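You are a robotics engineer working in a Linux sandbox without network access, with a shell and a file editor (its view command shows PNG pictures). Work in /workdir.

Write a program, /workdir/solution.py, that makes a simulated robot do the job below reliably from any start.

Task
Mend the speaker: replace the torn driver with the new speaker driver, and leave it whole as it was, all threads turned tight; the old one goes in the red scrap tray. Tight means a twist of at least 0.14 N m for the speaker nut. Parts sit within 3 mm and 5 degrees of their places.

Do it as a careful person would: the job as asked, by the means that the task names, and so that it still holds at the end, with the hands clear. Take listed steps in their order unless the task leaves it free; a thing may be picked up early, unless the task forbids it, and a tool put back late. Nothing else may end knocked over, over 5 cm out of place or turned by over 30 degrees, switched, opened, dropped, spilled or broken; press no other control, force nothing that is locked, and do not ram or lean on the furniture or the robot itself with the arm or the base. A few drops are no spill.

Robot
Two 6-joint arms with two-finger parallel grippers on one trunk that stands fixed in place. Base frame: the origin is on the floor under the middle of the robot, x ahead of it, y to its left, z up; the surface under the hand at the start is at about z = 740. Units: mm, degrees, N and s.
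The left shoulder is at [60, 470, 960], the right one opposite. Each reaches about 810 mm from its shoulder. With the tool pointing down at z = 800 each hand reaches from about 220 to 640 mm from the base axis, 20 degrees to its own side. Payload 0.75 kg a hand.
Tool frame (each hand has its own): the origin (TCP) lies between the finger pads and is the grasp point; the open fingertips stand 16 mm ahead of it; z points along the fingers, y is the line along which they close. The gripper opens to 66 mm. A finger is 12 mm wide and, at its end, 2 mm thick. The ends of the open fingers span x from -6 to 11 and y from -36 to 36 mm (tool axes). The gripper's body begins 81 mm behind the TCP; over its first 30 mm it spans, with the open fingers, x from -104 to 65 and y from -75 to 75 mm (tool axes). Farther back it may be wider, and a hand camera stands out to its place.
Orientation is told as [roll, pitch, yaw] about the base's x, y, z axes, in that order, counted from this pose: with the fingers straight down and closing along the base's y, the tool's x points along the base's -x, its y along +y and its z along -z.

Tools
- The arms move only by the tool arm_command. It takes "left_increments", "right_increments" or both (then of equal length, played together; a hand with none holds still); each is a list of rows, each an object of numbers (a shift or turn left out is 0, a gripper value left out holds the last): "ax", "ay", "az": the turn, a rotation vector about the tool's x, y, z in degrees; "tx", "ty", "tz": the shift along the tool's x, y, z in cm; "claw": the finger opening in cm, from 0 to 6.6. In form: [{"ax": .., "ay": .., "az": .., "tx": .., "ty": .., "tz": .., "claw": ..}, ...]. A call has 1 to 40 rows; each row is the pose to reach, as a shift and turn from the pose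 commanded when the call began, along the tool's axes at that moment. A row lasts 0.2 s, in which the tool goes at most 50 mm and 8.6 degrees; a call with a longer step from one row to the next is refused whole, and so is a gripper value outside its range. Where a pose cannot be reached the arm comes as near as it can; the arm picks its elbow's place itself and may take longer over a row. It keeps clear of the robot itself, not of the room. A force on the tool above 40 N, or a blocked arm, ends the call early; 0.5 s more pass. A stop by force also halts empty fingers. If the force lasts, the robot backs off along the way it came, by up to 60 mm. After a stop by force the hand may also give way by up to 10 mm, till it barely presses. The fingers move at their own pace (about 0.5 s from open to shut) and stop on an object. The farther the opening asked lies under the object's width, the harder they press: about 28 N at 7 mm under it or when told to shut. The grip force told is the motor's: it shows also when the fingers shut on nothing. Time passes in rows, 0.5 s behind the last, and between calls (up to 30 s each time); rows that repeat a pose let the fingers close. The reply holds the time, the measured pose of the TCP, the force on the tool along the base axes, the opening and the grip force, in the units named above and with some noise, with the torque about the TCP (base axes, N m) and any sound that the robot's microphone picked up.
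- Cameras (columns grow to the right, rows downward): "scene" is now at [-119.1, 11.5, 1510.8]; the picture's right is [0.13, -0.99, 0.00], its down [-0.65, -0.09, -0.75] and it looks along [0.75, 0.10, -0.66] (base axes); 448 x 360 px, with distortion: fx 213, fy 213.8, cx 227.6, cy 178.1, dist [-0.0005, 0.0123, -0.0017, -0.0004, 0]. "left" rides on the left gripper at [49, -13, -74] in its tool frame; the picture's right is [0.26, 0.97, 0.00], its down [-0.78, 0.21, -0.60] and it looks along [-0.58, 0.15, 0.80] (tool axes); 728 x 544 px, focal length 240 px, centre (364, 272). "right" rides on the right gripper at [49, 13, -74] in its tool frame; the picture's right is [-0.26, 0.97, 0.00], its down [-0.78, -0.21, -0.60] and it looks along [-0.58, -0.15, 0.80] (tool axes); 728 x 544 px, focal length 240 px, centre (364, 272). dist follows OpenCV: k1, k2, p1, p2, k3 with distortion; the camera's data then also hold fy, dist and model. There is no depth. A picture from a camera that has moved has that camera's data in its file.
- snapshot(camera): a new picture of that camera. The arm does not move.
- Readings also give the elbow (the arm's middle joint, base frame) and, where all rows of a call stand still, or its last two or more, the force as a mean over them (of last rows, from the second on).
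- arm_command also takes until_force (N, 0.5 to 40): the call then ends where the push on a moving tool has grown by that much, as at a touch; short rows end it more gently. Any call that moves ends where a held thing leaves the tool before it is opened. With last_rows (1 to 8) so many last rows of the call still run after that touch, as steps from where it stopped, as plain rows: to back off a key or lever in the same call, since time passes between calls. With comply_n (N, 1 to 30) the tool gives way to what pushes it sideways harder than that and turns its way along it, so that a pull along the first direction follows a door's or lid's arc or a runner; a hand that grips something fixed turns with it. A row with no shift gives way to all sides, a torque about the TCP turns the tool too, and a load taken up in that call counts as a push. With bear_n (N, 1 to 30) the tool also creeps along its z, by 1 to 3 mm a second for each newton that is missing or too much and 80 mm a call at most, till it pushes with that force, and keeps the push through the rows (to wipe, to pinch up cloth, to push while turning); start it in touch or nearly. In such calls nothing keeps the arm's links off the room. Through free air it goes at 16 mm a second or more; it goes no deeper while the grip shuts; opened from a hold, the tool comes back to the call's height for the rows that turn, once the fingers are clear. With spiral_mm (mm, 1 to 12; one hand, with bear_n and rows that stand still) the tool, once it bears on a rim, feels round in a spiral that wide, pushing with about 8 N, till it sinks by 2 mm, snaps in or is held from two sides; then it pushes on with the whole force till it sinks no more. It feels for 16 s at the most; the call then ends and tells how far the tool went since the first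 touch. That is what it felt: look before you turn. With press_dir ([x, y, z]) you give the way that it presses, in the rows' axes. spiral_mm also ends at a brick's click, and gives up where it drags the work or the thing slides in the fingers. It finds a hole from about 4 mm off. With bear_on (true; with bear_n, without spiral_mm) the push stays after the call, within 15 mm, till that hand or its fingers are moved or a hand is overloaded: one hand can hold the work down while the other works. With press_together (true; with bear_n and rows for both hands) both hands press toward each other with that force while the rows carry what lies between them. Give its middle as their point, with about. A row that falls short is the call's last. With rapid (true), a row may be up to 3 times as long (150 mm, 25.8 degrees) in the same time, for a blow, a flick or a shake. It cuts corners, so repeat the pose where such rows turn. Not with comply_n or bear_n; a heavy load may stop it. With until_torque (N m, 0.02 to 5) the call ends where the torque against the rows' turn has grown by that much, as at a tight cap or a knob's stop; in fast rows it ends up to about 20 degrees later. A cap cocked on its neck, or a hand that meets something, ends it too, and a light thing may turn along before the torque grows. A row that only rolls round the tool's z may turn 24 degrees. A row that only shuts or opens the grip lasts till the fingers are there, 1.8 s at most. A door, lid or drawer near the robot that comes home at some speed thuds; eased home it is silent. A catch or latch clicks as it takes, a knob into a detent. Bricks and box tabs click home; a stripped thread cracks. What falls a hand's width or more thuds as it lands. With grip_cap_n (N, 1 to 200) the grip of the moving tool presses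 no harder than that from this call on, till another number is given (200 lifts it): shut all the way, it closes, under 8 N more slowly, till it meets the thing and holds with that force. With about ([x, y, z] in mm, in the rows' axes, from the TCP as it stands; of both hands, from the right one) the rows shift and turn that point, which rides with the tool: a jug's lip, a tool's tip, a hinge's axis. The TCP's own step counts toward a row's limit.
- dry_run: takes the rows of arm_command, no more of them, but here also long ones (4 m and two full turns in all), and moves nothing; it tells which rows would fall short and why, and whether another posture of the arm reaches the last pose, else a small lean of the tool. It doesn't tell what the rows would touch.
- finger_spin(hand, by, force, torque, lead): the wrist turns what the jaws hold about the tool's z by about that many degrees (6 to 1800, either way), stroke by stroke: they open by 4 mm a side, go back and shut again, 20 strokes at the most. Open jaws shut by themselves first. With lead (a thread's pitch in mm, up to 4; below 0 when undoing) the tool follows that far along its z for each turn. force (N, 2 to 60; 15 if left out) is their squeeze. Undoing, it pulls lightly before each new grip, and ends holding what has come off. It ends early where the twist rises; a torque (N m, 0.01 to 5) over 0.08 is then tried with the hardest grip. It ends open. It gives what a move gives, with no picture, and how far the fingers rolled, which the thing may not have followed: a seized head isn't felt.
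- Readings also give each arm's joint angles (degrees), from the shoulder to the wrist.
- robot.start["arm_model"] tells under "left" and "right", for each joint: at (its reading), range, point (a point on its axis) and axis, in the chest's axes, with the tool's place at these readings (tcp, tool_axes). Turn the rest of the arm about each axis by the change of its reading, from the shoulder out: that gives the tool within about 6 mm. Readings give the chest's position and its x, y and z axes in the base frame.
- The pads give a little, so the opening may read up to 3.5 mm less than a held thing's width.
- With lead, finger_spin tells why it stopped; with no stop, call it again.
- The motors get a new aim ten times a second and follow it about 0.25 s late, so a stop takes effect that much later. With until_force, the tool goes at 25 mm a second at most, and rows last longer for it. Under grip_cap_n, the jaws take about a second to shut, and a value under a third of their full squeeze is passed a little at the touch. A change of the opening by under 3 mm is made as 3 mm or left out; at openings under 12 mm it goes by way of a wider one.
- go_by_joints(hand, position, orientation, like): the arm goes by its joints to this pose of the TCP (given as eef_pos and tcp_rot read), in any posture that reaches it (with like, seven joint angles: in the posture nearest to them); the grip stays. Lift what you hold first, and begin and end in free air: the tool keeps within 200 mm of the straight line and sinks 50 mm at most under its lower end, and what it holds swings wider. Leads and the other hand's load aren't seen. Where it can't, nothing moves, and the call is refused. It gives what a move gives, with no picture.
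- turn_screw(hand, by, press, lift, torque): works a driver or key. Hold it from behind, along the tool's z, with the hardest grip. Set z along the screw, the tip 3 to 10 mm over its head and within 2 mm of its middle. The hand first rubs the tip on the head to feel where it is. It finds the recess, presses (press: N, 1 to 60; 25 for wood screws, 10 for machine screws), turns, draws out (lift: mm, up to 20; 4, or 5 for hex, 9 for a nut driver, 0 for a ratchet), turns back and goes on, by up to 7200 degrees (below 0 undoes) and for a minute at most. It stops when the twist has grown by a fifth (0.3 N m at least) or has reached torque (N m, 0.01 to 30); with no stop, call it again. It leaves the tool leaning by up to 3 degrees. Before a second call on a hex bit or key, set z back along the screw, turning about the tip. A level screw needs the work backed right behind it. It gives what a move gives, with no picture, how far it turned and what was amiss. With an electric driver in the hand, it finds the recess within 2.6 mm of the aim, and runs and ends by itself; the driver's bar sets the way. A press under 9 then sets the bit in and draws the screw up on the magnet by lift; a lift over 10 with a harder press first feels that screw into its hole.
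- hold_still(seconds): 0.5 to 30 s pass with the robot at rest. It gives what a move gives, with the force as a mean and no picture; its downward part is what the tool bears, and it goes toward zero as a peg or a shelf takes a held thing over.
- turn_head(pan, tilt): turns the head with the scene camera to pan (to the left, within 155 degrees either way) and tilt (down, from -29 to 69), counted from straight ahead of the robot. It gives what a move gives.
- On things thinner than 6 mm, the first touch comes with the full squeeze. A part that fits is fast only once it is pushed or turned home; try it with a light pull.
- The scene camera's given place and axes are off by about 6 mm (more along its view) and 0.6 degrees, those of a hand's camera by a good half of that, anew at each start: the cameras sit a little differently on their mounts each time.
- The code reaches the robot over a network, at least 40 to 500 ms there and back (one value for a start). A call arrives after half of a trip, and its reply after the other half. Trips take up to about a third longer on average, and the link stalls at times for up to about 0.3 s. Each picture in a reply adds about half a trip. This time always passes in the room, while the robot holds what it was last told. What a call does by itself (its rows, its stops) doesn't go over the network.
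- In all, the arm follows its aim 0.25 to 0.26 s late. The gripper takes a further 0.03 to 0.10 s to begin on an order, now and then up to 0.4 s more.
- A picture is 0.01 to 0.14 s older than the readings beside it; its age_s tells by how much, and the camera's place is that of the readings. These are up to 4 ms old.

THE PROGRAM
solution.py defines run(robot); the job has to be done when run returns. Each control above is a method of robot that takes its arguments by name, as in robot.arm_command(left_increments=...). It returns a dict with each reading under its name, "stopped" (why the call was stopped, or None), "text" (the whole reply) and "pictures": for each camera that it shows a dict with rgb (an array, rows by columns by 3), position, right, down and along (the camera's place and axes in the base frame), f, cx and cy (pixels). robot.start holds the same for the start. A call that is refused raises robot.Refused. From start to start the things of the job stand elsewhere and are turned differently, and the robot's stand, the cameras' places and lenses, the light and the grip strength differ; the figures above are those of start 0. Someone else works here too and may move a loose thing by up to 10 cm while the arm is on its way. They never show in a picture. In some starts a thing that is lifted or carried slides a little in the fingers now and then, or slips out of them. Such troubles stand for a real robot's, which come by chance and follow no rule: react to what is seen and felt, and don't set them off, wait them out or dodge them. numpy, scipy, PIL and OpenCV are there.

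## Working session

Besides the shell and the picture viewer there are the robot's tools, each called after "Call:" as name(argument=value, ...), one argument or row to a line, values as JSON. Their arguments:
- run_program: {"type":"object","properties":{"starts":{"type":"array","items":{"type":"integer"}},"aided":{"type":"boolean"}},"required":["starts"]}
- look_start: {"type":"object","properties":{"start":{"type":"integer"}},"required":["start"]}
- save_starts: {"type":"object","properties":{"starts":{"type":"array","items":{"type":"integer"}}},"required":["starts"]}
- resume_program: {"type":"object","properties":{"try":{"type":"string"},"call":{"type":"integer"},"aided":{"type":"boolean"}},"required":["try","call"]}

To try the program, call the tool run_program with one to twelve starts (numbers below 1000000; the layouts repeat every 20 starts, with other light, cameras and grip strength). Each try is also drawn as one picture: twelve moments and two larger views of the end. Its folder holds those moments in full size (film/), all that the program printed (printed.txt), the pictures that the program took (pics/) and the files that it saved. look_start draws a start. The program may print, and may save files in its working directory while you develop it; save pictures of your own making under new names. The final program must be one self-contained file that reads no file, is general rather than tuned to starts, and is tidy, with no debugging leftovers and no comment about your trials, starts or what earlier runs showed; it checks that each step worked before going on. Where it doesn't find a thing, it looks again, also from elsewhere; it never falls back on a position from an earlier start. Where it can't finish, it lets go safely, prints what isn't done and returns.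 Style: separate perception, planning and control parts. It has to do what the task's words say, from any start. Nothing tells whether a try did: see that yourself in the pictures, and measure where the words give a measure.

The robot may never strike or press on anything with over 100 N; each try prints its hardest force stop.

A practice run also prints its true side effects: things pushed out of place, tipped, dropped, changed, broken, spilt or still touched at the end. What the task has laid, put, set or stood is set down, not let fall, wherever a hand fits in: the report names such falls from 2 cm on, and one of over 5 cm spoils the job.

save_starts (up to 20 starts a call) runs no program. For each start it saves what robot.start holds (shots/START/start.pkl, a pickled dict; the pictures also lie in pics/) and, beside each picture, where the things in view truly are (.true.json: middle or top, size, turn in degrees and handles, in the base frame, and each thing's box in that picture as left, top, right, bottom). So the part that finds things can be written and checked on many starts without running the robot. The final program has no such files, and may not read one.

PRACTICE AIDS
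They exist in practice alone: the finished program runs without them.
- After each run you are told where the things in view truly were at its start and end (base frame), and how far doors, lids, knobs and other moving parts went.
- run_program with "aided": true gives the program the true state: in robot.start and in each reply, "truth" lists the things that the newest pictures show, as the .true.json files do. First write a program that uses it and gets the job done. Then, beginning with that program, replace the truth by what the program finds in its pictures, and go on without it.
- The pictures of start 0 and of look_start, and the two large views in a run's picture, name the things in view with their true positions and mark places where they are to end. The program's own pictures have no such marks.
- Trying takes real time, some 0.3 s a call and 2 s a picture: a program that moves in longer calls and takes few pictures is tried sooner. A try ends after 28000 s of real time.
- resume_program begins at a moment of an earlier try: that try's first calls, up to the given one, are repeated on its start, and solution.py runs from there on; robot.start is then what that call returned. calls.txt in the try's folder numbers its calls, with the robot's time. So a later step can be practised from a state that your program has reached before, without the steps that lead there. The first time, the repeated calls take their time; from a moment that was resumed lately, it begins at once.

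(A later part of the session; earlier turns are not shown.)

```bash
cd /workdir && cat src/23_kit* src/24_fit*
```

```text
class Thing:
    """A thing of the job: its looks, its size, how it is gripped and where it is."""

    def __init__(self, name, outline, size, tip_z=0.0, weight=0.0, seat=None):
        self.name, self.outline, self.weight = name, outline, weight
        self.tip_z = tip_z                          # how far over its foot the fingertips hold it
        self.half, self.height = np.array(size[:2]) / 2, size[2]
        self.width, self.round = size[1], size[0] == size[1]
        self.solid = (Solid.drum(self.half[0], 0, self.height, 1.0) if self.round
                      else Solid.box(*self.half, 0, self.height, 1.0))
        self.pose = None                            # where it stands; None while it is unseen, held or seated
        self.seat = seat and Pose(seat)             # its place in the speaker's frame
        self.seated = seat is not None
        self.proud = 0.0                            # how far over that place it stands
        self.perch = None                           # its pose in the speaker's frame while it lies loose on it


class Kit:
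    """The things of the job, and which of them sit in the speaker."""

    def __init__(self):
        self.speaker = Thing("speaker", CLOSED, (180, 56, SEAM + GRILLE_HEIGHT), 33.0, 7.5)
        self.grille = Thing("grille", GRILLE, (180, 56, GRILLE_HEIGHT), 10.0, 1.0, (0, 0, SEAM))
        self.plate = Thing("clamp plate", PLATE, (166, 46, PLATE_HEIGHT), 1.5, 0.5, (0, 0, PLATE_SEAT))
        self.nuts = [Thing("nut", NUT, (22, 22, NUT_HEIGHT), 2.0, 0.2, (x, 0, NUT_SEAT)) for x in (-STUD_X, STUD_X)]
        self.torn = Thing("torn driver", TORN, (40, 40, DRIVER_HEIGHT), 18.5, 0.5)
        self.spare = Thing("new driver", DRIVER, (40, 40, DRIVER_HEIGHT), 18.5, 0.5)
        self.tray = Thing("scrap tray", TRAY, (90, 100, 20.0))
        self.things = [self.speaker, self.grille, self.plate, *self.nuts, self.torn, self.spare, self.tray]

    def where(self, thing):
        inside = thing.seat.raised(thing.proud) if thing.seated else thing.perch
        return self.speaker.pose @ inside if inside else thing.pose

    def anchor(self, thing):
        """What has to be seen to know where this thing is."""
        return thing if thing.pose else self.speaker

    def standing(self, *but):
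        return [thing for thing in self.things if thing.pose is not None and thing not in but]

    def footprints(self, *but):
        return [(thing, thing.pose) for thing in self.standing(*but)]

    def screens(self, *but):
        """The solids that may hide something, with their poses."""
        return [(thing.solid, self.where(thing)) for thing in self.things
                if thing not in but and (thing.pose or thing.perch and self.speaker.pose)]

    def likes(self, part):
        """The solids, with their poses, of what sits in the speaker and could be taken for this part."""
        if part is self.spare and part.seat:
            return [(Solid.drum(24.0, 0, DRIVER_HEIGHT + 2), self.speaker.pose @ Pose(part.seat.p * [-1, 1, 1]))]
        return [(Solid.drum(15.0, 0, NUT_HEIGHT + 3), self.where(nut)) for nut in self.nuts if nut.seated and part in self.nuts]

    def twin_at(self, thing, point):
        """Does another thing of the same looks lie at about this point?"""
        return any(other.outline is thing.outline and np.linalg.norm((other.pose.p - point)[:2]) < 25
                   for other in self.standing(thing))

    def landings(self, part):
        """The heights at which a part may come to lie on the speaker, each with its play."""
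        if part in self.nuts:
            return [(NUT_SEAT, 0.5), (STUD_TOP, 0.5)]
        if part.round:
            return [(DECK, 0.5), (PLATE_SEAT, 0.5)]
        return [(level, 7.0) for level in np.arange(part.seat.p[2], STUD_TOP + 6, 14)]

    def set_well(self, x):
        """Notes which well holds the torn driver."""
        self.torn.seat = self.spare.seat = Pose((x, 0, DRIVER_SEAT))
        self.set_seated(self.torn, True)

    def set_seated(self, thing, seated):
        """Notes that a part has gone into the speaker or come out, which changes the speaker's looks."""
        thing.seated, thing.pose, thing.perch = seated, None, None
        self.speaker.outline = CLOSED if self.grille.seated else PLATED if self.plate.seated else BARE
        if self.speaker.outline is BARE and self.torn.seat:
            x = self.torn.seat.p[0]
            well = (TORN_TOP.at(x, DRIVER_SEAT) if self.torn.seated
                    else CONE.at(x, DRIVER_SEAT) if self.spare.seated else WELL.at(x, 0))
            self.speaker.outline = BARE + CONE.at(-x, DRIVER_SEAT) + well

    def lodge(self, part, pose):
        """Notes where a part has come to lie, in the speaker's frame: in its seat, or loose."""
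        error, nut = pose.p - part.seat.p, part in self.nuts
        self.set_seated(part, np.linalg.norm(error[:2]) < 3 and error[2] < 3 + nut * (THREAD - 1) and pose.tilt < 6.5)
        if abs(error[2] - part.proud) > 2 or not part.seated:
            part.proud = float(np.clip(error[2], 0, nut * THREAD))
        part.perch = None if part.seated else pose


# =============================================================================
# Perception: finding a part in a picture
# =============================================================================

BOARD_COLOUR = np.array([120.0, 155.0, 134.0])


def ramp(values, low, high):
    return np.clip((values - low) / (high - low), 0, 1)


def board_colour(rgb):
    """The green board's colour in this picture, or None if too little of it shows."""
    pixels = rgb[::4, ::4].reshape(-1, 3) + 1.0
    u, v = np.log(pixels[:, 1] / pixels[:, 0]), np.log(pixels[:, 2] / pixels[:, 1])
    green = pixels[(u - v > 0.2) & (u > 0.08) & (u < 0.7) & (v < 0.08) & (pixels[:, 1] > 45)]
    if len(green) < 120:
        return None
    return np.median(green / green[:, 1:2], axis=0) * np.percentile(green[:, 1], 65)


def colour_layers(rgb, board):
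    """How much each pixel looks like each of the parts' materials."""
    level = np.log(rgb * (BOARD_COLOUR / board).astype(np.float32) + 4)
    u, v = level[..., 1] - level[..., 0], level[..., 2] - level[..., 1]
    lit = ramp(level.max(axis=2), 2.9, 3.4)
    solid = ramp(np.hypot(u - 0.25, v + 0.14), 0.08, 0.24)
    return np.dstack([
        solid,
        solid * ramp(-level[..., 1], -5.1, -4.85),
        ramp(u, 0.3, 0.6) * ramp(v, -0.17, -0.05) * lit,
        1.6 * level.mean(axis=2),
        ramp(-v, 0.3, 0.8) * ramp(u, -0.7, -0.5) * lit,
        ramp(-u, 0.1, 0.4) * ramp(-v, 0.1, 0.35) * lit,
        ramp(-u, 0.4, 0.8) * ramp(v, -0.45, -0.25) * lit]).astype(np.float32)


class View:
    """One picture, with the camera's pose and the solids that ride with the camera, posed in its frame."""

    def __init__(self, picture, camera, board, screens=()):
        self.lens, self.camera, self.screens = Lens(picture), camera, list(screens)
        rgb = picture["rgb"]
        if "dist" in picture:
            given = np.array([[picture["f"], 0, picture["cx"]], [0, picture["fy"], picture["cy"]], [0, 0, 1]])
            wanted = np.array([[picture["f"], 0, picture["cx"]], [0, picture["f"], picture["cy"]], [0, 0, 1]])
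            rgb = cv2.undistort(rgb, given, np.array(picture["dist"], float), None, wanted)
        self.rgb = cv2.GaussianBlur(rgb.astype(np.float32), (0, 0), 0.8)
        self.light = cv2.GaussianBlur(rgb.astype(np.float32) ** 2.2, (0, 0), 0.8)
        self.layers = colour_layers(self.rgb, board)

    def project(self, points):
        return self.lens.project(self.camera, points)

    def shows(self, points, screens=()):
        """Which of these points lie in the picture with nothing before them."""
        seen = self.lens.inside(self.project(points)) & (self.camera.local(points)[:, 2] > 15)
        for solid, pose in [(solid, self.camera @ pose) for solid, pose in self.screens] + list(screens):
            seen &= ~solid.hides(pose, self.camera.p, points)
        return seen

    def layer_at(self, points, layer):
        """A colour layer's values at these points; NaN outside the picture."""
        pixels = self.project(points)
        index = np.clip(np.rint(pixels).astype(int), 0, self.lens.size - 1)
        return np.where(self.lens.inside(pixels, 0), self.layers[index[..., 1], index[..., 0], layer], np.nan)

    def clear(self, points):
        """A quick test for many points: does the sight to the table there pass the fingers?"""
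        if not hasattr(self, "open_sight"):
            grid = np.dstack(np.meshgrid(*(np.arange(4, n + 8, 8) for n in self.lens.size)))
            far = 130 * self.lens.rays(Pose(), grid.reshape(-1, 2))
            hidden = [solid.hides(pose, np.zeros(3), far) for solid, pose in self.screens]
            self.open_sight = ~np.any(hidden + [np.zeros(len(far), bool)], axis=0).reshape(grid.shape[:2])
        index = np.clip(self.project(points).astype(int), 0, self.lens.size - 1) // 8
        return self.open_sight[index[..., 1], index[..., 0]]


class Match:
    """An outline laid on a picture: its pose, how many edge points showed and which share of them fit.

    What the edges alone say about a step s from that pose: they cost s.weight.s - 2 pull.s.
    """

    def __init__(self, pose, count=0, share=0.0, weight=None, pull=None):
        self.pose, self.count, self.share, self.weight, self.pull = pose, count, share, weight, pull

    @property
    def merit(self):
        return self.share * self.count / (self.count + 6)


def rough_scores(view, outline, pose, steps, reach):
    """How well the outline suits the colours when the pose is moved by each of the steps."""
    axes = Rotation.from_rotvec(steps[:, 3:], degrees=True).as_matrix() @ pose.R
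    origins = pose.p + steps[:, :3]
    high, low = (np.einsum("kij,nj->kni", axes, points, optimize=True) + origins[:, None] for points in (
        outline.points + outline.high * np.minimum(outline.depth, reach)[:, None],
        outline.points + outline.low * reach))
    contrast = np.clip(view.layer_at(high, outline.layer) - view.layer_at(low, outline.layer), -1, 1)
    seen = outline.faces(np.einsum("kji,kj->ki", axes, view.camera.p - origins))
    seen &= np.isfinite(contrast) & view.clear(low)
    return np.where(seen, contrast, 0).sum(axis=1) / (seen.sum(axis=1) + 0.12 * len(outline))


def rough_poses(view, outline, pose, spread, keep=3):
    """The likeliest few poses within a covariance, by drawing many and breeding the best."""
    rng = np.random.default_rng(0)
    outline = outline[::max(1, len(outline) // 90)]
    values, vectors = np.linalg.eigh(spread)
    root = vectors * np.sqrt(np.maximum(values, 0))
    size = np.abs(outline.points).max()
    effect = np.linalg.norm(root * np.repeat([1, np.radians(size)], 3)[:, None], axis=0) + 1e-9
    pixel = np.linalg.norm(pose.p - view.camera.p) / view.lens.f
    reach = float(np.clip(effect.max(), 2.0, max(min(outline.depth.max(), 12.0), 2 * pixel)))
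    draws = rng.normal(size=(int(np.clip(300 * effect.max() / reach, 300, 6000)), 6)) * 1.4
    draws[0] = 0
    while True:
        scores = rough_scores(view, outline, pose, draws @ root.T, reach) - 0.004 * (draws ** 2).sum(axis=1)
        best = []
        for draw in draws[np.argsort(-scores)[:200]]:
            if all(np.abs((draw - other) * effect).max() > reach for other in best):
                best.append(draw)
        if reach <= max(2.0, 1.5 * pixel):
            return [pose.moved(root @ draw) for draw in best[:keep]]
        parents = np.repeat(best[:12], 70, axis=0)
        draws = np.vstack([best[:12], parents + rng.normal(size=parents.shape) * np.minimum(0.6 * reach / effect, 0.7)])
        reach *= 0.65


def edge_shifts(view, outline, pose, reach, screens):
    """Looks across each visible edge point: the points, their normals in the picture,
    how far off the edge lies along these and whether there is one."""
    outline = outline[outline.faces(pose.local(view.camera.p))]
    outline = outline[view.shows(pose.apply(outline.points), screens)]
    if len(outline) == 0:
        return np.zeros((0, 3)), np.zeros((0, 2)), np.zeros(0), np.zeros(0, bool)
    pixels, along, inward, outward = (view.project(pose.apply(outline.points + 0.1 * way))
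                                      for way in (0, outline.tangents, outline.high, outline.low))
    along = unit(along - pixels)
    normals = along[:, ::-1] * [-1, 1]
    normals *= np.sign(((outward - inward) * normals).sum(axis=1))[:, None]

    def across(image, places):
        spots = pixels[:, None] + places[..., None] * normals[:, None]
        return sum(sample(image, spots + k * along[:, None]) for k in (-1, 0, 1)) / 3

    places = np.arange(-reach - 2, reach + 2.01, 0.5)
    layers = np.concatenate([across(view.layers[..., k:k + 4].copy(), places) for k in (0, 4)], axis=2)
    falls = layers[:, :-6] - layers[:, 6:]
    falls[..., BRASS] = np.maximum(falls[..., BRASS], 0.5 * falls[..., SOLID])     # glare may whiten brass
    falls = np.minimum(falls[np.arange(len(outline)), :, outline.layer], 1.2) * (1 - 0.3 * (places[3:-3] / reach) ** 2)
    shifts, strength = peaks(falls, places[3:-3])
    near = np.arange(-2.5, 2.6, 0.5)
    colours = across(view.light, shifts[:, None] + near)
    extra, _ = peaks(np.linalg.norm(colours[:, 4:] - colours[:, :-4], axis=2), near[2:-2])
    return pose.apply(outline.points), normals, shifts + extra, strength > 0.16


def refine(view, outline, pose, prior, spread, screens):
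    """Draws a pose onto the edges in the picture."""
    stiffness = np.linalg.inv(spread + 1e-4 * np.eye(6))
    for reach in (7, 5, 3, 2.5, 2.5):
        points, normals, shifts, found = edge_shifts(view, outline, pose, reach, screens)
        if found.sum() < 6:
            return Match(pose)
        pixels = view.project(points)
        ways = list(np.eye(3)) + [np.radians(np.cross(axis, points - pose.p)) for axis in np.eye(3)]
        slopes = np.array([((view.project(points + 0.01 * way) - pixels) * normals).sum(axis=1) for way in ways]).T * 100
        trust = found * min(1.0, 40 / found.sum()) / 0.4 ** 2
        step = np.zeros(6)
        for scale in np.array([3.0, 1.5, 1.0, 1.0]) * reach / 5:
            weights = trust / (1 + ((slopes @ step - shifts) / scale) ** 2)
            weight, pull = slopes.T @ (slopes * weights[:, None]), slopes.T @ (weights * shifts)
            step = np.linalg.solve(weight + stiffness, pull - stiffness @ prior.step_to(pose))
        pose = pose.moved(step)
    fitting = found & (np.abs(slopes @ step - shifts) < 1.0)
    return Match(pose, len(points), float(fitting.mean()), weight, pull - weight @ step)


def find(view, outline, pose, spread, screens=()):
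    """The best match of an outline near a pose. The spread is a covariance of steps, or six
    standard deviations; screens are the solids, with their poses, that may hide some of it."""
    spread = np.diag(np.square(spread)) if np.ndim(spread) == 1 else spread
    matches = [refine(view, outline, start, pose, spread, screens)
               for start in [pose] + rough_poses(view, outline, pose, spread)]
    return max(matches, key=lambda match: match.merit)


def sweep(view, thing, centre, radius, screens, keep=5):
    """The likeliest few places for a thing that stands level with centre, within radius of it."""
    outline = thing.outline[::max(1, len(thing.outline) // 50)]
    reach = min(0.45 * thing.half[1], 13.0)
    line = np.arange(-radius, radius + 1, 1.2 * reach)
    shifts = np.array([(x, y, 0.0) for x in line for y in line if np.hypot(x, y) <= radius])
    shifts = shifts[view.shows(centre.p + shifts + UP * thing.height, screens)]
    yaws = [0.0] if thing.round else np.arange(-90.0, 90.0, 10.0)
    steps = np.array([np.r_[shift, 0, 0, yaw] for yaw in yaws for shift in shifts]).reshape(-1, 6)
    scores = np.concatenate([rough_scores(view, outline, centre, steps[k:k + 3000], reach)
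                             for k in range(0, len(steps), 3000)] or [[]])
    best = []
    for step in steps[np.argsort(-scores)[:400]]:
        if all(np.linalg.norm(step[:2] - other[:2]) > 1.5 * thing.half[1] for other in best):
            best.append(step)
    return [centre.moved(step) for step in best[:keep]]
```

```bash
cd /workdir && cat src/26_survey* src/28_sight* src/30_plan*
```

```text
# =============================================================================
# Perception: keeping track of the things and of the arms' misreading
# =============================================================================

MISREADING = np.array([1.5, 1.5, 2.0, 3.0, 3.0, 2.5])    # of each joint, in degrees
DRIFT = np.array([0.012, 0.015, 0.015, 0.02, 0.02, 0.015])  # its change over a degree of travel
LEVEL = [0, 1, 5]                                        # the steps open to a thing that stands
FIT_ERROR = np.array([0.25, 0.25, 0.6, 0.4, 0.4, 0.1])   # of a match, at the thing's top
SIZE_ERROR = 0.0025                                      # of the angle, in radians, that a thing spans


class Survey:
    """A Kalman filter over each joint's misreading and each standing thing's x, y and yaw.

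    Things stand level on known heights, so each look at one also tells how the arm is misread.
    """

    def __init__(self, hands, things):
        self.hands, self.things = hands, things
        self.slots = {hand: 6 * k + np.arange(6) for k, hand in enumerate(hands)}
        self.slots.update({thing: 6 * len(hands) + 3 * k + np.arange(3) for k, thing in enumerate(things)})
        self.doubt = np.diag(np.r_[np.tile(MISREADING ** 2, len(hands)), np.zeros(3 * len(things))])
        self.postures = {hand: hand.q.copy() for hand in hands}

    def follow(self, hand):
        """Allows for the misreading having changed with the posture."""
        travel = np.abs(hand.q - self.postures[hand])
        travel[1:5] += 0.5 * travel[1:].max()
        slot = self.slots[hand]
        self.doubt[slot, slot] += DRIFT ** 2 * travel
        self.postures[hand] = hand.q.copy()

    def distrust(self, hand):
        """Allows for the misreading being other than was thought."""
        slot = self.slots[hand]
        self.doubt[slot, slot] += 0.3 * MISREADING ** 2

    def carried(self, hand, point):
        """The step that each degree of misreading gives to a point that rides with the hand."""
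        tool, jacobian = hand.chain.forward(hand.q + hand.offset)
        jacobian[:3] += np.radians(np.cross(jacobian[3:].T, point - tool.p).T)
        slopes = np.zeros((6, len(self.doubt)))
        slopes[:, self.slots[hand]] = jacobian
        return slopes

    def apparent(self, hand, thing):
        """How each unknown moves the thing as the hand's camera sees it."""
        slopes = -self.carried(hand, thing.pose.p)
        slopes[LEVEL, self.slots[thing]] = 1.0
        return slopes

    def spread(self, hand, thing):
        """The covariance of the step from where the camera should see the thing to where it does."""
        slopes, errors = self.apparent(hand, thing), np.diag(FIT_ERROR)
        errors[:3, 3:] = np.radians(np.cross(errors[3:, 3:], -0.8 * thing.height * UP).T)
        sight = thing.pose.p - hand.pose.apply(nominal_mount(hand.side).p)
        depth = np.r_[sight * np.linalg.norm(sight) * SIZE_ERROR / thing.half.max(), 0, 0, 0]
        return slopes @ self.doubt @ slopes.T + errors @ errors.T + np.outer(depth, depth)

    def place(self, thing, pose, error, hand=None):
        """Starts a thing afresh at a pose, which may have been told by a hand."""
        thing.pose = Pose.level(pose.p, pose.yaw)
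        change = np.eye(len(self.doubt))
        change[self.slots[thing]] = self.carried(hand, pose.p)[LEVEL] if hand else 0.0
        self.doubt = change @ self.doubt @ change.T
        self.loosen(thing, error)

    def face(self, thing, yaw):
        """Of a long thing's two like ends, counts as its front the one that points nearer to yaw."""
        thing.pose = Pose.level(thing.pose.p, yaw + wrap(thing.pose.yaw - yaw, 180.0))

    def loosen(self, thing, error):
        """Allows for the thing having shifted by about error mm, and turned to match."""
        slot = self.slots[thing]
        self.doubt[slot, slot] += np.square([error, error, 0.0 if thing.round else min(0.7 * error, 20.0)])

    def swing(self, thing, pivot, angle):
        """Allows for the thing having turned by about this angle round a point."""
        step = angle * np.r_[np.radians(np.cross(UP, thing.pose.p - pivot))[:2], 1.0]
        self.doubt[np.ix_(self.slots[thing], self.slots[thing])] += np.outer(step, step)

    def learn(self, hand, thing, match):
        """Takes in a match from the picture that this hand has just taken."""
        seen = hand.pose.inverse() @ match.pose
        total = np.zeros(len(self.doubt))
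        for _ in range(3):
            slopes = self.apparent(hand, thing)
            step = thing.pose.step_to(hand.pose @ seen) + slopes @ total
            gain = self.doubt @ slopes.T @ np.linalg.inv(np.eye(6) + match.weight @ self.spread(hand, thing))
            change = gain @ (match.weight @ step + match.pull) - total
            self.shift(change)
            total += change
        self.doubt -= gain @ match.weight @ slopes @ self.doubt
        self.doubt = (self.doubt + self.doubt.T) / 2

    def shift(self, change):
        for hand in self.hands:
            hand.offset = hand.offset + change[self.slots[hand]]
        for thing in self.things:
            if thing.pose is not None:
                x, y, yaw = change[self.slots[thing]]
                thing.pose = thing.pose.moved(np.array([x, y, 0, 0, 0, yaw]))


# =============================================================================
# Perception: looking
# =============================================================================

FAIR, SURE = 0.5, 0.72      # merits of a match: enough where a thing is expected, and anywhere
REGION = Pose((450.0, 0.0, 0.0))


class Sight:
    """Takes pictures and keeps the survey up to date with them."""

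    def __init__(self, link, survey, kit):
        self.link, self.survey, self.kit = link, survey, kit
        self.mounts = {hand: fit_mount(hand.side, link.start["pictures"][hand.side], hand.opening)
                       for hand in survey.hands}
        self.boards = {}

    def picture(self, camera):
        reply = self.link.call("snapshot", camera=camera)
        picture = reply["pictures"][camera]
        board = board_colour(picture["rgb"])
        if board is not None:
            self.boards[camera] = board
        return reply, picture, self.boards.get(camera, BOARD_COLOUR)

    def overview(self):
        """A view of the scene camera."""
        _, picture, board = self.picture("scene")
        return View(picture, told_pose(picture), board)

    def spot(self, view, thing, level):
        """Looks for a thing in a view of the scene camera, and enters its rough place."""
        screens = self.kit.screens(thing)
        matches = [find(view, thing.outline, pose, [7, 7, 1, 0.3, 0.3, 0 if thing.round else 6], screens)
                   for pose in sweep(view, thing, REGION.raised(level).spun(90), 520, screens)]
        best = max(matches, key=lambda match: match.merit, default=Match(None))
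        note("SPOT", thing.name, [(m.pose.p[:2].round(), round(m.pose.yaw), m.count, round(m.share, 2)) for m in matches])  # DBG
        if best.merit >= FAIR:
            self.survey.place(thing, Pose.level([*best.pose.p[:2], level], best.pose.yaw), 20.0)
        return best.merit >= FAIR

    def view(self, hand):
        """A view of a hand's camera."""
        reply, picture, board = self.picture(hand.side)
        hand.absorb_picture(picture)
        self.survey.follow(hand)
        if self.mounts[hand][1] < 0.7 and hand.held is None:
            self.mounts[hand] = max(self.mounts[hand], fit_mount(hand.side, picture, hand.opening), key=lambda fit: fit[1])
        mount = self.mounts[hand][0]
        view = View(picture, hand.pose @ mount, board, [(solid, mount.inverse()) for solid in finger_solids(hand.opening)])
        view.raw = (picture, hand.q.copy(), reply.get("truth"))  # DBG
        return view

    def in_sight(self, hand, view, thing):
        """Poses the view by what is known now; returns what may hide the thing in it."""
        view.camera = hand.pose @ self.mounts[hand][0]
        held = [(hand.held.solid, hand.pose @ hand.hold)] if hand.held else []
        return self.kit.screens(thing) + held

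    def observe(self, hand, view, thing, radius=130.0):
        """Looks for a standing thing where it should be, then round about; tells whether it was found."""
        screens, spread = self.in_sight(hand, view, thing), self.survey.spread(hand, thing)
        match = find(view, thing.outline, thing.pose, spread, screens)
        if match.merit < SURE and radius:
            wider = spread + np.diag(np.square([8, 8, 0, 0, 0, 0 if thing.round else 6]))
            others = [find(view, thing.outline, pose, wider, screens)
                      for pose in sweep(view, thing, thing.pose, radius, screens)]
            others = [other for other in others if other.merit > max(SURE, match.merit + 0.1)
                      and not self.kit.twin_at(thing, other.pose.p)]
            match = max([match] + others, key=lambda one: one.merit)
        step = thing.pose.step_to(match.pose)
        surprise = step @ np.linalg.solve(spread, step)
        show(view, hand, thing, thing.outline, match, screens, f"step {step.round(1)} surprise {surprise:.0f}")  # DBG
        if match.merit < (SURE if surprise > 30 else FAIR):
            return False
        if step[2:5] @ np.linalg.solve(spread[2:5, 2:5], step[2:5]) > 20:
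            self.survey.distrust(hand)
        if surprise > 30:
            self.survey.place(thing, Pose.level([*match.pose.p[:2], thing.pose.p[2]], match.pose.yaw), 20.0, hand)
        self.survey.learn(hand, thing, match)
        verify(view, hand, thing)  # DBG
        return True

    def look(self, hand, thing, radius=130.0):
        return self.observe(hand, self.view(hand), thing, radius)

    def inspect(self, hand, view, standing=False):
        """Finds how the held thing lies in the fingers; tells whether it was found.

        A picture tells little about distance. So a thing that still stands keeps its known
        height, and one that has been carried is taken to have slid along the fingers.
        """
        view.camera = self.mounts[hand][0]
        best = Match(hand.hold)
        spreads = (([2.5, 0.3, 0.2, 0.5, 0.5, 0.7], [8, 0.5, 0.5, 1.5, 1.5, 1.5]) if standing else
                   ([0.3, 0.2, 1.5, 0.4, 0.8, 0.5], [3, 0.5, 6, 1.5, 10, 1.5]))
        for spread in spreads:
            match = find(view, hand.held.outline, hand.hold, spread)
            best = match if match.merit > best.merit + 0.08 else best
            if best.merit > SURE:
                break
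        show(view, hand, hand.held, hand.held.outline, best, (), f"held {hand.hold.step_to(best.pose).round(1)}")  # DBG
        if best.merit >= FAIR:
            hand.hold = best.pose
        return best.merit >= FAIR

    def lodged(self, hand, view, part, anywhere=False):
        """A part's pose in the speaker's frame, near its seat or anywhere on top; None if it does not show there."""
        speaker, outline = self.kit.speaker, part.outline[part.outline.layer != SOLID]
        self.in_sight(hand, view, speaker)
        screens = self.kit.screens(speaker, part) + self.kit.likes(part)
        guesses = [(speaker.pose @ part.seat.raised(part.proud), [2.5, 2.5, 6, 3, 3, 2])]
        for level, play in self.kit.landings(part) if anywhere else ():
            guesses += [(pose, [4, 4, play, play + 1, play + 1, 6])
                        for pose in sweep(view, part, speaker.pose.raised(level), 95, screens, 2)]
        matches = [find(view, outline, pose, np.multiply(spread, [1] * 5 + [not part.round]), screens)
                   for pose, spread in guesses]
        match = max(matches, key=lambda one: one.merit)
        pose = speaker.pose.inverse() @ match.pose
        show(view, hand, part, outline, match, screens, f"part {part.seat.step_to(pose).round(1)}")  # DBG
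        on_top = (np.abs(pose.p[:2]) < speaker.half + 5).all() and pose.p[2] > part.seat.p[2] - 6
        return pose if on_top and match.merit > FAIR + 0.05 else None

    def torn_well(self, hand, view):
        """Along the open speaker, where the torn driver sits; None if neither well shows it."""
        self.in_sight(hand, view, self.kit.speaker)
        merits = {x: find(view, TORN_TOP.at(x, DRIVER_SEAT), self.kit.speaker.pose, [2, 2, 1, 0.5, 0.5, 1]).merit
                  for x in (-WELL_X, WELL_X)}
        note("WELLS", merits)  # DBG
        best = max(merits, key=merits.get)
        return best if merits[best] > max(FAIR, merits[-best] + 0.2) else None


# =============================================================================
# Planning: where things go
# =============================================================================

WORK_PLACE = (355.0, 95.0)      # both hands reach the speaker here
RELAY_PLACE = (330.0, 20.0)     # and small parts about here
CELL = 5.0


class Bench:
    """Where there is room on the board, from a view of the scene camera."""

    def __init__(self, view, kit):
        self.kit = kit
        x, y = np.meshgrid(np.arange(200, 680, CELL), np.arange(-330, 600, CELL), indexing="ij")
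        self.cells = np.dstack([x, y, np.full(x.shape, BOARD)])
        green = cv2.medianBlur(np.uint8(view.layer_at(self.cells, SOLID) < 0.5), 5)
        _, labels, stats, _ = cv2.connectedComponentsWithStats(green)
        if len(stats) < 2:
            raise Trouble("the work board was not found")
        green = labels == 1 + stats[1:, cv2.CC_STAT_AREA].argmax()
        board = cv2.fillConvexPoly(np.zeros(x.shape, np.uint8), cv2.convexHull(np.argwhere(green)[:, ::-1].astype(np.int32)), 1)
        self.board = board
        hidden = ~view.shows(self.cells.reshape(-1, 3), kit.screens(kit.tray)).reshape(x.shape)
        free = cv2.morphologyEx(np.uint8(green | hidden), cv2.MORPH_CLOSE, np.ones((15, 15), np.uint8)) & board
        self.free = free & np.roll(free, -6, axis=0)    # keeps off what stands at the back

    def level(self, point):
        """The height at which a thing lies that has come down at this point."""
        distances = np.linalg.norm(self.cells[..., :2] - point[:2], axis=2)
        return BOARD if self.board.flat[distances.argmin()] else TABLE + TRAY_FLOOR / 2

    def covered(self, footprints):
        """The cells under any of these things at these poses."""
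        cover = np.zeros(self.free.shape, bool)
        for thing, pose in footprints:
            cover |= (np.abs(pose.local(self.cells)[..., :2]) <= thing.half + CELL / 2).all(axis=2)
        return np.uint8(cover)

    def place(self, thing, near, usable, footprints=(), yaws=(90.0, 0.0), margin=22.0):
        """The free place for a thing that is nearest to a point and passes a test, or None."""
        cover = self.covered(self.kit.footprints(thing) + list(footprints))
        places = []
        for rank, yaw in enumerate(yaws):
            half = thing.half[::-1] if yaw else thing.half
            snug, roomy, apart = (np.ones(2 * np.ceil((half + extra) / CELL).astype(int) + 1, np.uint8) for extra in (3, 14, margin))
            fits = cv2.erode(self.free, snug, borderValue=0) > cv2.dilate(cover, apart)
            costs = np.linalg.norm(self.cells[..., :2] - near, axis=2) + 40 * rank
            costs += (120 if thing.round else 25) * (1 - cv2.erode(self.free, roomy, borderValue=0))
            places += [(costs[i, j], yaw, *self.cells[i, j]) for i, j in 2 * np.argwhere(fits[::2, ::2])]
        poses = (Pose.level(point, yaw) for _, yaw, *point in sorted(places))
        return next((pose for pose in poses if usable(pose)), None)

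    def work_place(self, footprints=(), usable=lambda pose: True):
        """Where the speaker is worked on: on the board, clear of these footprints and near where both hands reach."""
        cover = cv2.dilate(self.covered(footprints), np.ones((17, 41), np.uint8))
        fits = cv2.erode(self.free, np.ones((15, 39), np.uint8), borderValue=0) > cover
        for point in sorted(self.cells[fits], key=lambda point: np.linalg.norm(point[:2] - WORK_PLACE)):
            if usable(Pose.level(point, 90.0)):
                return Pose.level(point, 90.0)
        raise Trouble("there is no room on the work board")


def berth(thing):
    """Footprints that keep other things far enough from a thing for the fingers to get round it."""
    ends = (-45, 0, 45) if thing.round else (0,)
    return [(thing, thing.pose @ Pose((x, y, 0))) for x in ends for y in (-45, 0, 45)]


def touches(thing, footprints, margin=10.0):
    """Does a round thing stand within margin of any of these things at these poses?"""
    return any(other.solid.gaps(pose, thing.pose.p + UP) < thing.half[0] + margin for other, pose in footprints)


def work_footprints(kit, work):
    """What has to be clear for opening the speaker: its place and the lane of the hand that holds it down."""
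    return [(kit.speaker, work @ Pose((x, y, 0))) for x, y in ((5, -17), (5, 17), (-85, -17), (-85, 17))]


def gateway(kit, hand, start, goal, height):
    """The poses by which a carried part leaves or nears the speaker's flank, so that it is over the speaker only briefly."""
    speaker = kit.speaker
    if hand.held is None or speaker.pose is None:
        return []
    inner, outer = sorted((start, goal), key=lambda pose: np.abs(speaker.pose.local(pose.p)[:2] / speaker.half).max())
    inside, outside = speaker.pose.local([inner.p, outer.p])
    if (np.abs(inside[:2]) > speaker.half).any() or abs(outside[0] - inside[0]) < 25:
        return []
    flank = speaker.half[1] + hand.held.half[1] + 8
    gates = [Pose(speaker.pose.apply([inside[0], y, height - speaker.pose.p[2]]), inner.R) for y in (flank, -flank)]
    return [min(gates, key=lambda gate: np.linalg.norm(gate.p - outer.p) + 5 * np.linalg.norm(hand.within_reach(gate).p - gate.p))]


def skyline(kit, start, end):
    """The height of what stands near the way between two points."""
    way = np.linspace(start, end, 20)
    tops = [thing.pose.p[2] + thing.height for thing in kit.standing()
            if thing.solid.gaps(thing.pose, way * [1, 1, 0] + UP * (thing.pose.p[2] + 1)).min() < 130]
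    return max(tops + [BOARD])


# =============================================================================
# Planning: how things are gripped
# =============================================================================

OPEN = 66.0
STRETCH = 596.0     # the longest safe way from shoulder to wrist
TRUNK = 160.0       # the hands keep ahead of this x
FINGERTIP = 16.0    # how far ahead of the TCP the fingers end
PAD = 3.0           # the middle of the pads, along the tool's x
BODY_POINTS = np.array([(x, y, -81) for x in np.linspace(-104, 65, 8) for y in np.linspace(-75, 75, 7)]
                       + [(x, y, -68) for x in (35, 62) for y in (-25, 0, 25)])


def grip_pose(thing, spin=0.0, lean=0.0):
    """The tool's pose in the frame of a thing that it grips."""
    aside = PAD * np.cos(np.radians(lean)) + 10 * np.sin(np.radians(lean))
    return tool_pose(UP * thing.tip_z, spin, lean) @ Pose((-aside, 0, -FINGERTIP))


def opening_for(thing):
    return min(OPEN, thing.width + 16.0)


def headroom(thing, grip):
    """How far over this grip the fingertips are clear of the thing."""
    return thing.height - grip.p[2] + FINGERTIP + 9


def hand_points(thing):
    """Points on the gripper, in the tool's frame, with its fingers opened for this thing."""
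    corners = np.minimum(np.vstack(FINGER_PARTS), 42) + [0, opening_for(thing) / 2, 0]
    points = ((corners[:, None] + corners[None]) / 2).reshape(-1, 3)
    return np.vstack([BODY_POINTS, points, points * MIRROR])


def neighbour(kit, thing):
    """The movable thing that comes nearest to a hand that grips this one, if it is near enough to be in the way."""
    spins = range(0, 360, 45 if thing.round else 180)
    points = np.vstack([(thing.pose @ grip_pose(thing, spin)).apply(hand_points(thing)) for spin in spins])
    gaps = {other: other.solid.gaps(other.pose, points).min() for other in kit.standing(thing, kit.tray)}
    return min((other for other in gaps if gaps[other] < 20), key=gaps.get, default=None)


def grip_effort(kit, hand, thing, place, grip, margin=6.0):
    """How far the wrist has to roll for a grip on a thing at a place; infinite if it cannot be done with a margin."""
    tool = place @ grip
    if max(np.linalg.norm(hand.chain.wrist(tool.raised(rise))) for rise in (0, 70)) > STRETCH - margin:
        return np.inf
    points = tool.apply(hand_points(thing))
    if points[:, 0].min() < TRUNK:
        return np.inf
    obstacles = [other for other in kit.standing(thing, kit.tray) if other.solid.gaps(other.pose, place.p + UP) > 0]
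    if (hand.held is not thing and thing.solid.gaps(place, tool.apply(BODY_POINTS)).min() < 3
            or any(other.solid.gaps(other.pose, points).min() < max(3, margin - 4) for other in obstacles)):
        return np.inf
    q = hand.chain.posture(tool)
    return abs(q[5]) if hand.chain.slack(q) > 5 and q[4] > 15 else np.inf


class Carry:
    """A plan to take a thing somewhere: the hand, its grip in the thing's frame, the place
    to go to, and by how much more a round thing is turned on the way."""

    def __init__(self, hand, thing, grip, target, spin=0.0):
        self.hand, self.thing, self.grip, self.target, self.spin = hand, thing, grip, target, spin


def plan_carry(kit, hand, thing, target, into_speaker=False):
    """A carry of a thing by this hand to a target, or None.

    On the speaker the hand stands upright, with its camera looking along it.
    """
    source = kit.where(thing)
    spins = range(0, 360, 30) if thing.round else (0, 180)
    leans = (0,) if into_speaker else (0, 15, 25, 33, 42, 50) if thing.round else (0, 10, -10, 20, -20)
    for lean in leans:
        take, give = ({spin: grip_effort(kit, hand, thing, place, grip_pose(thing, spin, lean))
                       for spin in ((0,) if fixed else spins)}
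                      for place, fixed in ((source, thing.seated), (target, into_speaker)))
        effort, first, last = min(((take[a] + give[b], a, b) for a in take for b in give if thing.round or a == b))
        if np.isfinite(effort):
            return Carry(hand, thing, grip_pose(thing, first, lean), target, last - first)
    return None


def can_take(kit, hand, thing, place, margin=6.0):
    """Could this hand, standing upright, pick the thing up from that place?"""
    spins = range(0, 360, 45) if thing.round else (0,)
    return any(np.isfinite(grip_effort(kit, hand, thing, place, grip_pose(thing, spin), margin)) for spin in spins)


def can_work(kit, hand, place):
    """Could this hand turn both nuts of a speaker at that place?"""
    return all(np.isfinite(grip_effort(kit, hand, nut, place @ nut.seat, grip_pose(nut), 15.0)) for nut in kit.nuts)


def can_put(kit, hand, thing, place):
    """Could this hand bring the thing to that place?"""
    if hand.held is thing:
        return np.isfinite(grip_effort(kit, hand, thing, place, hand.hold.inverse(), 0.0))
    if hand.held or kit.where(thing) is None or np.linalg.norm(place.p - hand.chain.shoulder) > 730:
        return False
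    return plan_carry(kit, hand, thing, place) is not None


def plan_handing(bench, hands, thing, taker, near, footprints=()):
    """A hand and a free place for it to put a thing, from where the taker can pick it up; or None."""
    kit = bench.kit
    for giver in sorted(hands, key=lambda hand: np.linalg.norm(hand.chain.shoulder[:2] - near)):
        if giver.held is thing or kit.where(thing) and can_put(kit, giver, thing, kit.where(thing)):
            place = bench.place(thing, near, lambda pose: can_take(kit, taker, thing, pose, 13.0)
                                and can_put(kit, giver, thing, pose), footprints)
            if place:
                return giver, place
    return None


def viewpoint(hand, point, rise, spin=0.0):
    """A pose from which a hand's camera has a point in sight, about rise mm under the fingers."""
    way = (point - hand.chain.shoulder) * [1, 1, 0]
    distance = np.linalg.norm(way)
    back = distance - np.clip(distance, 240.0, 500.0)
    heading = np.degrees(np.arctan2(way[1], way[0]))
    return tool_pose(point - back * unit(way) + UP * rise, heading + spin * (back == 0),
                     np.degrees(np.arctan2(back, rise + 75.0)))


def gripped_pose(thing, seen):
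    """A thing's pose in the tool's frame once the fingers have centred and squared it."""
    up = unit(seen.R[:, 2] * [1, 0, 1])
    side = unit(np.cross(up, seen.R[:, 0]) if thing.round else seen.R[:, 1] * [0, 1, 0])
    return Pose(seen.p * [1, 0, 1], np.c_[np.cross(side, up), side, up])
```

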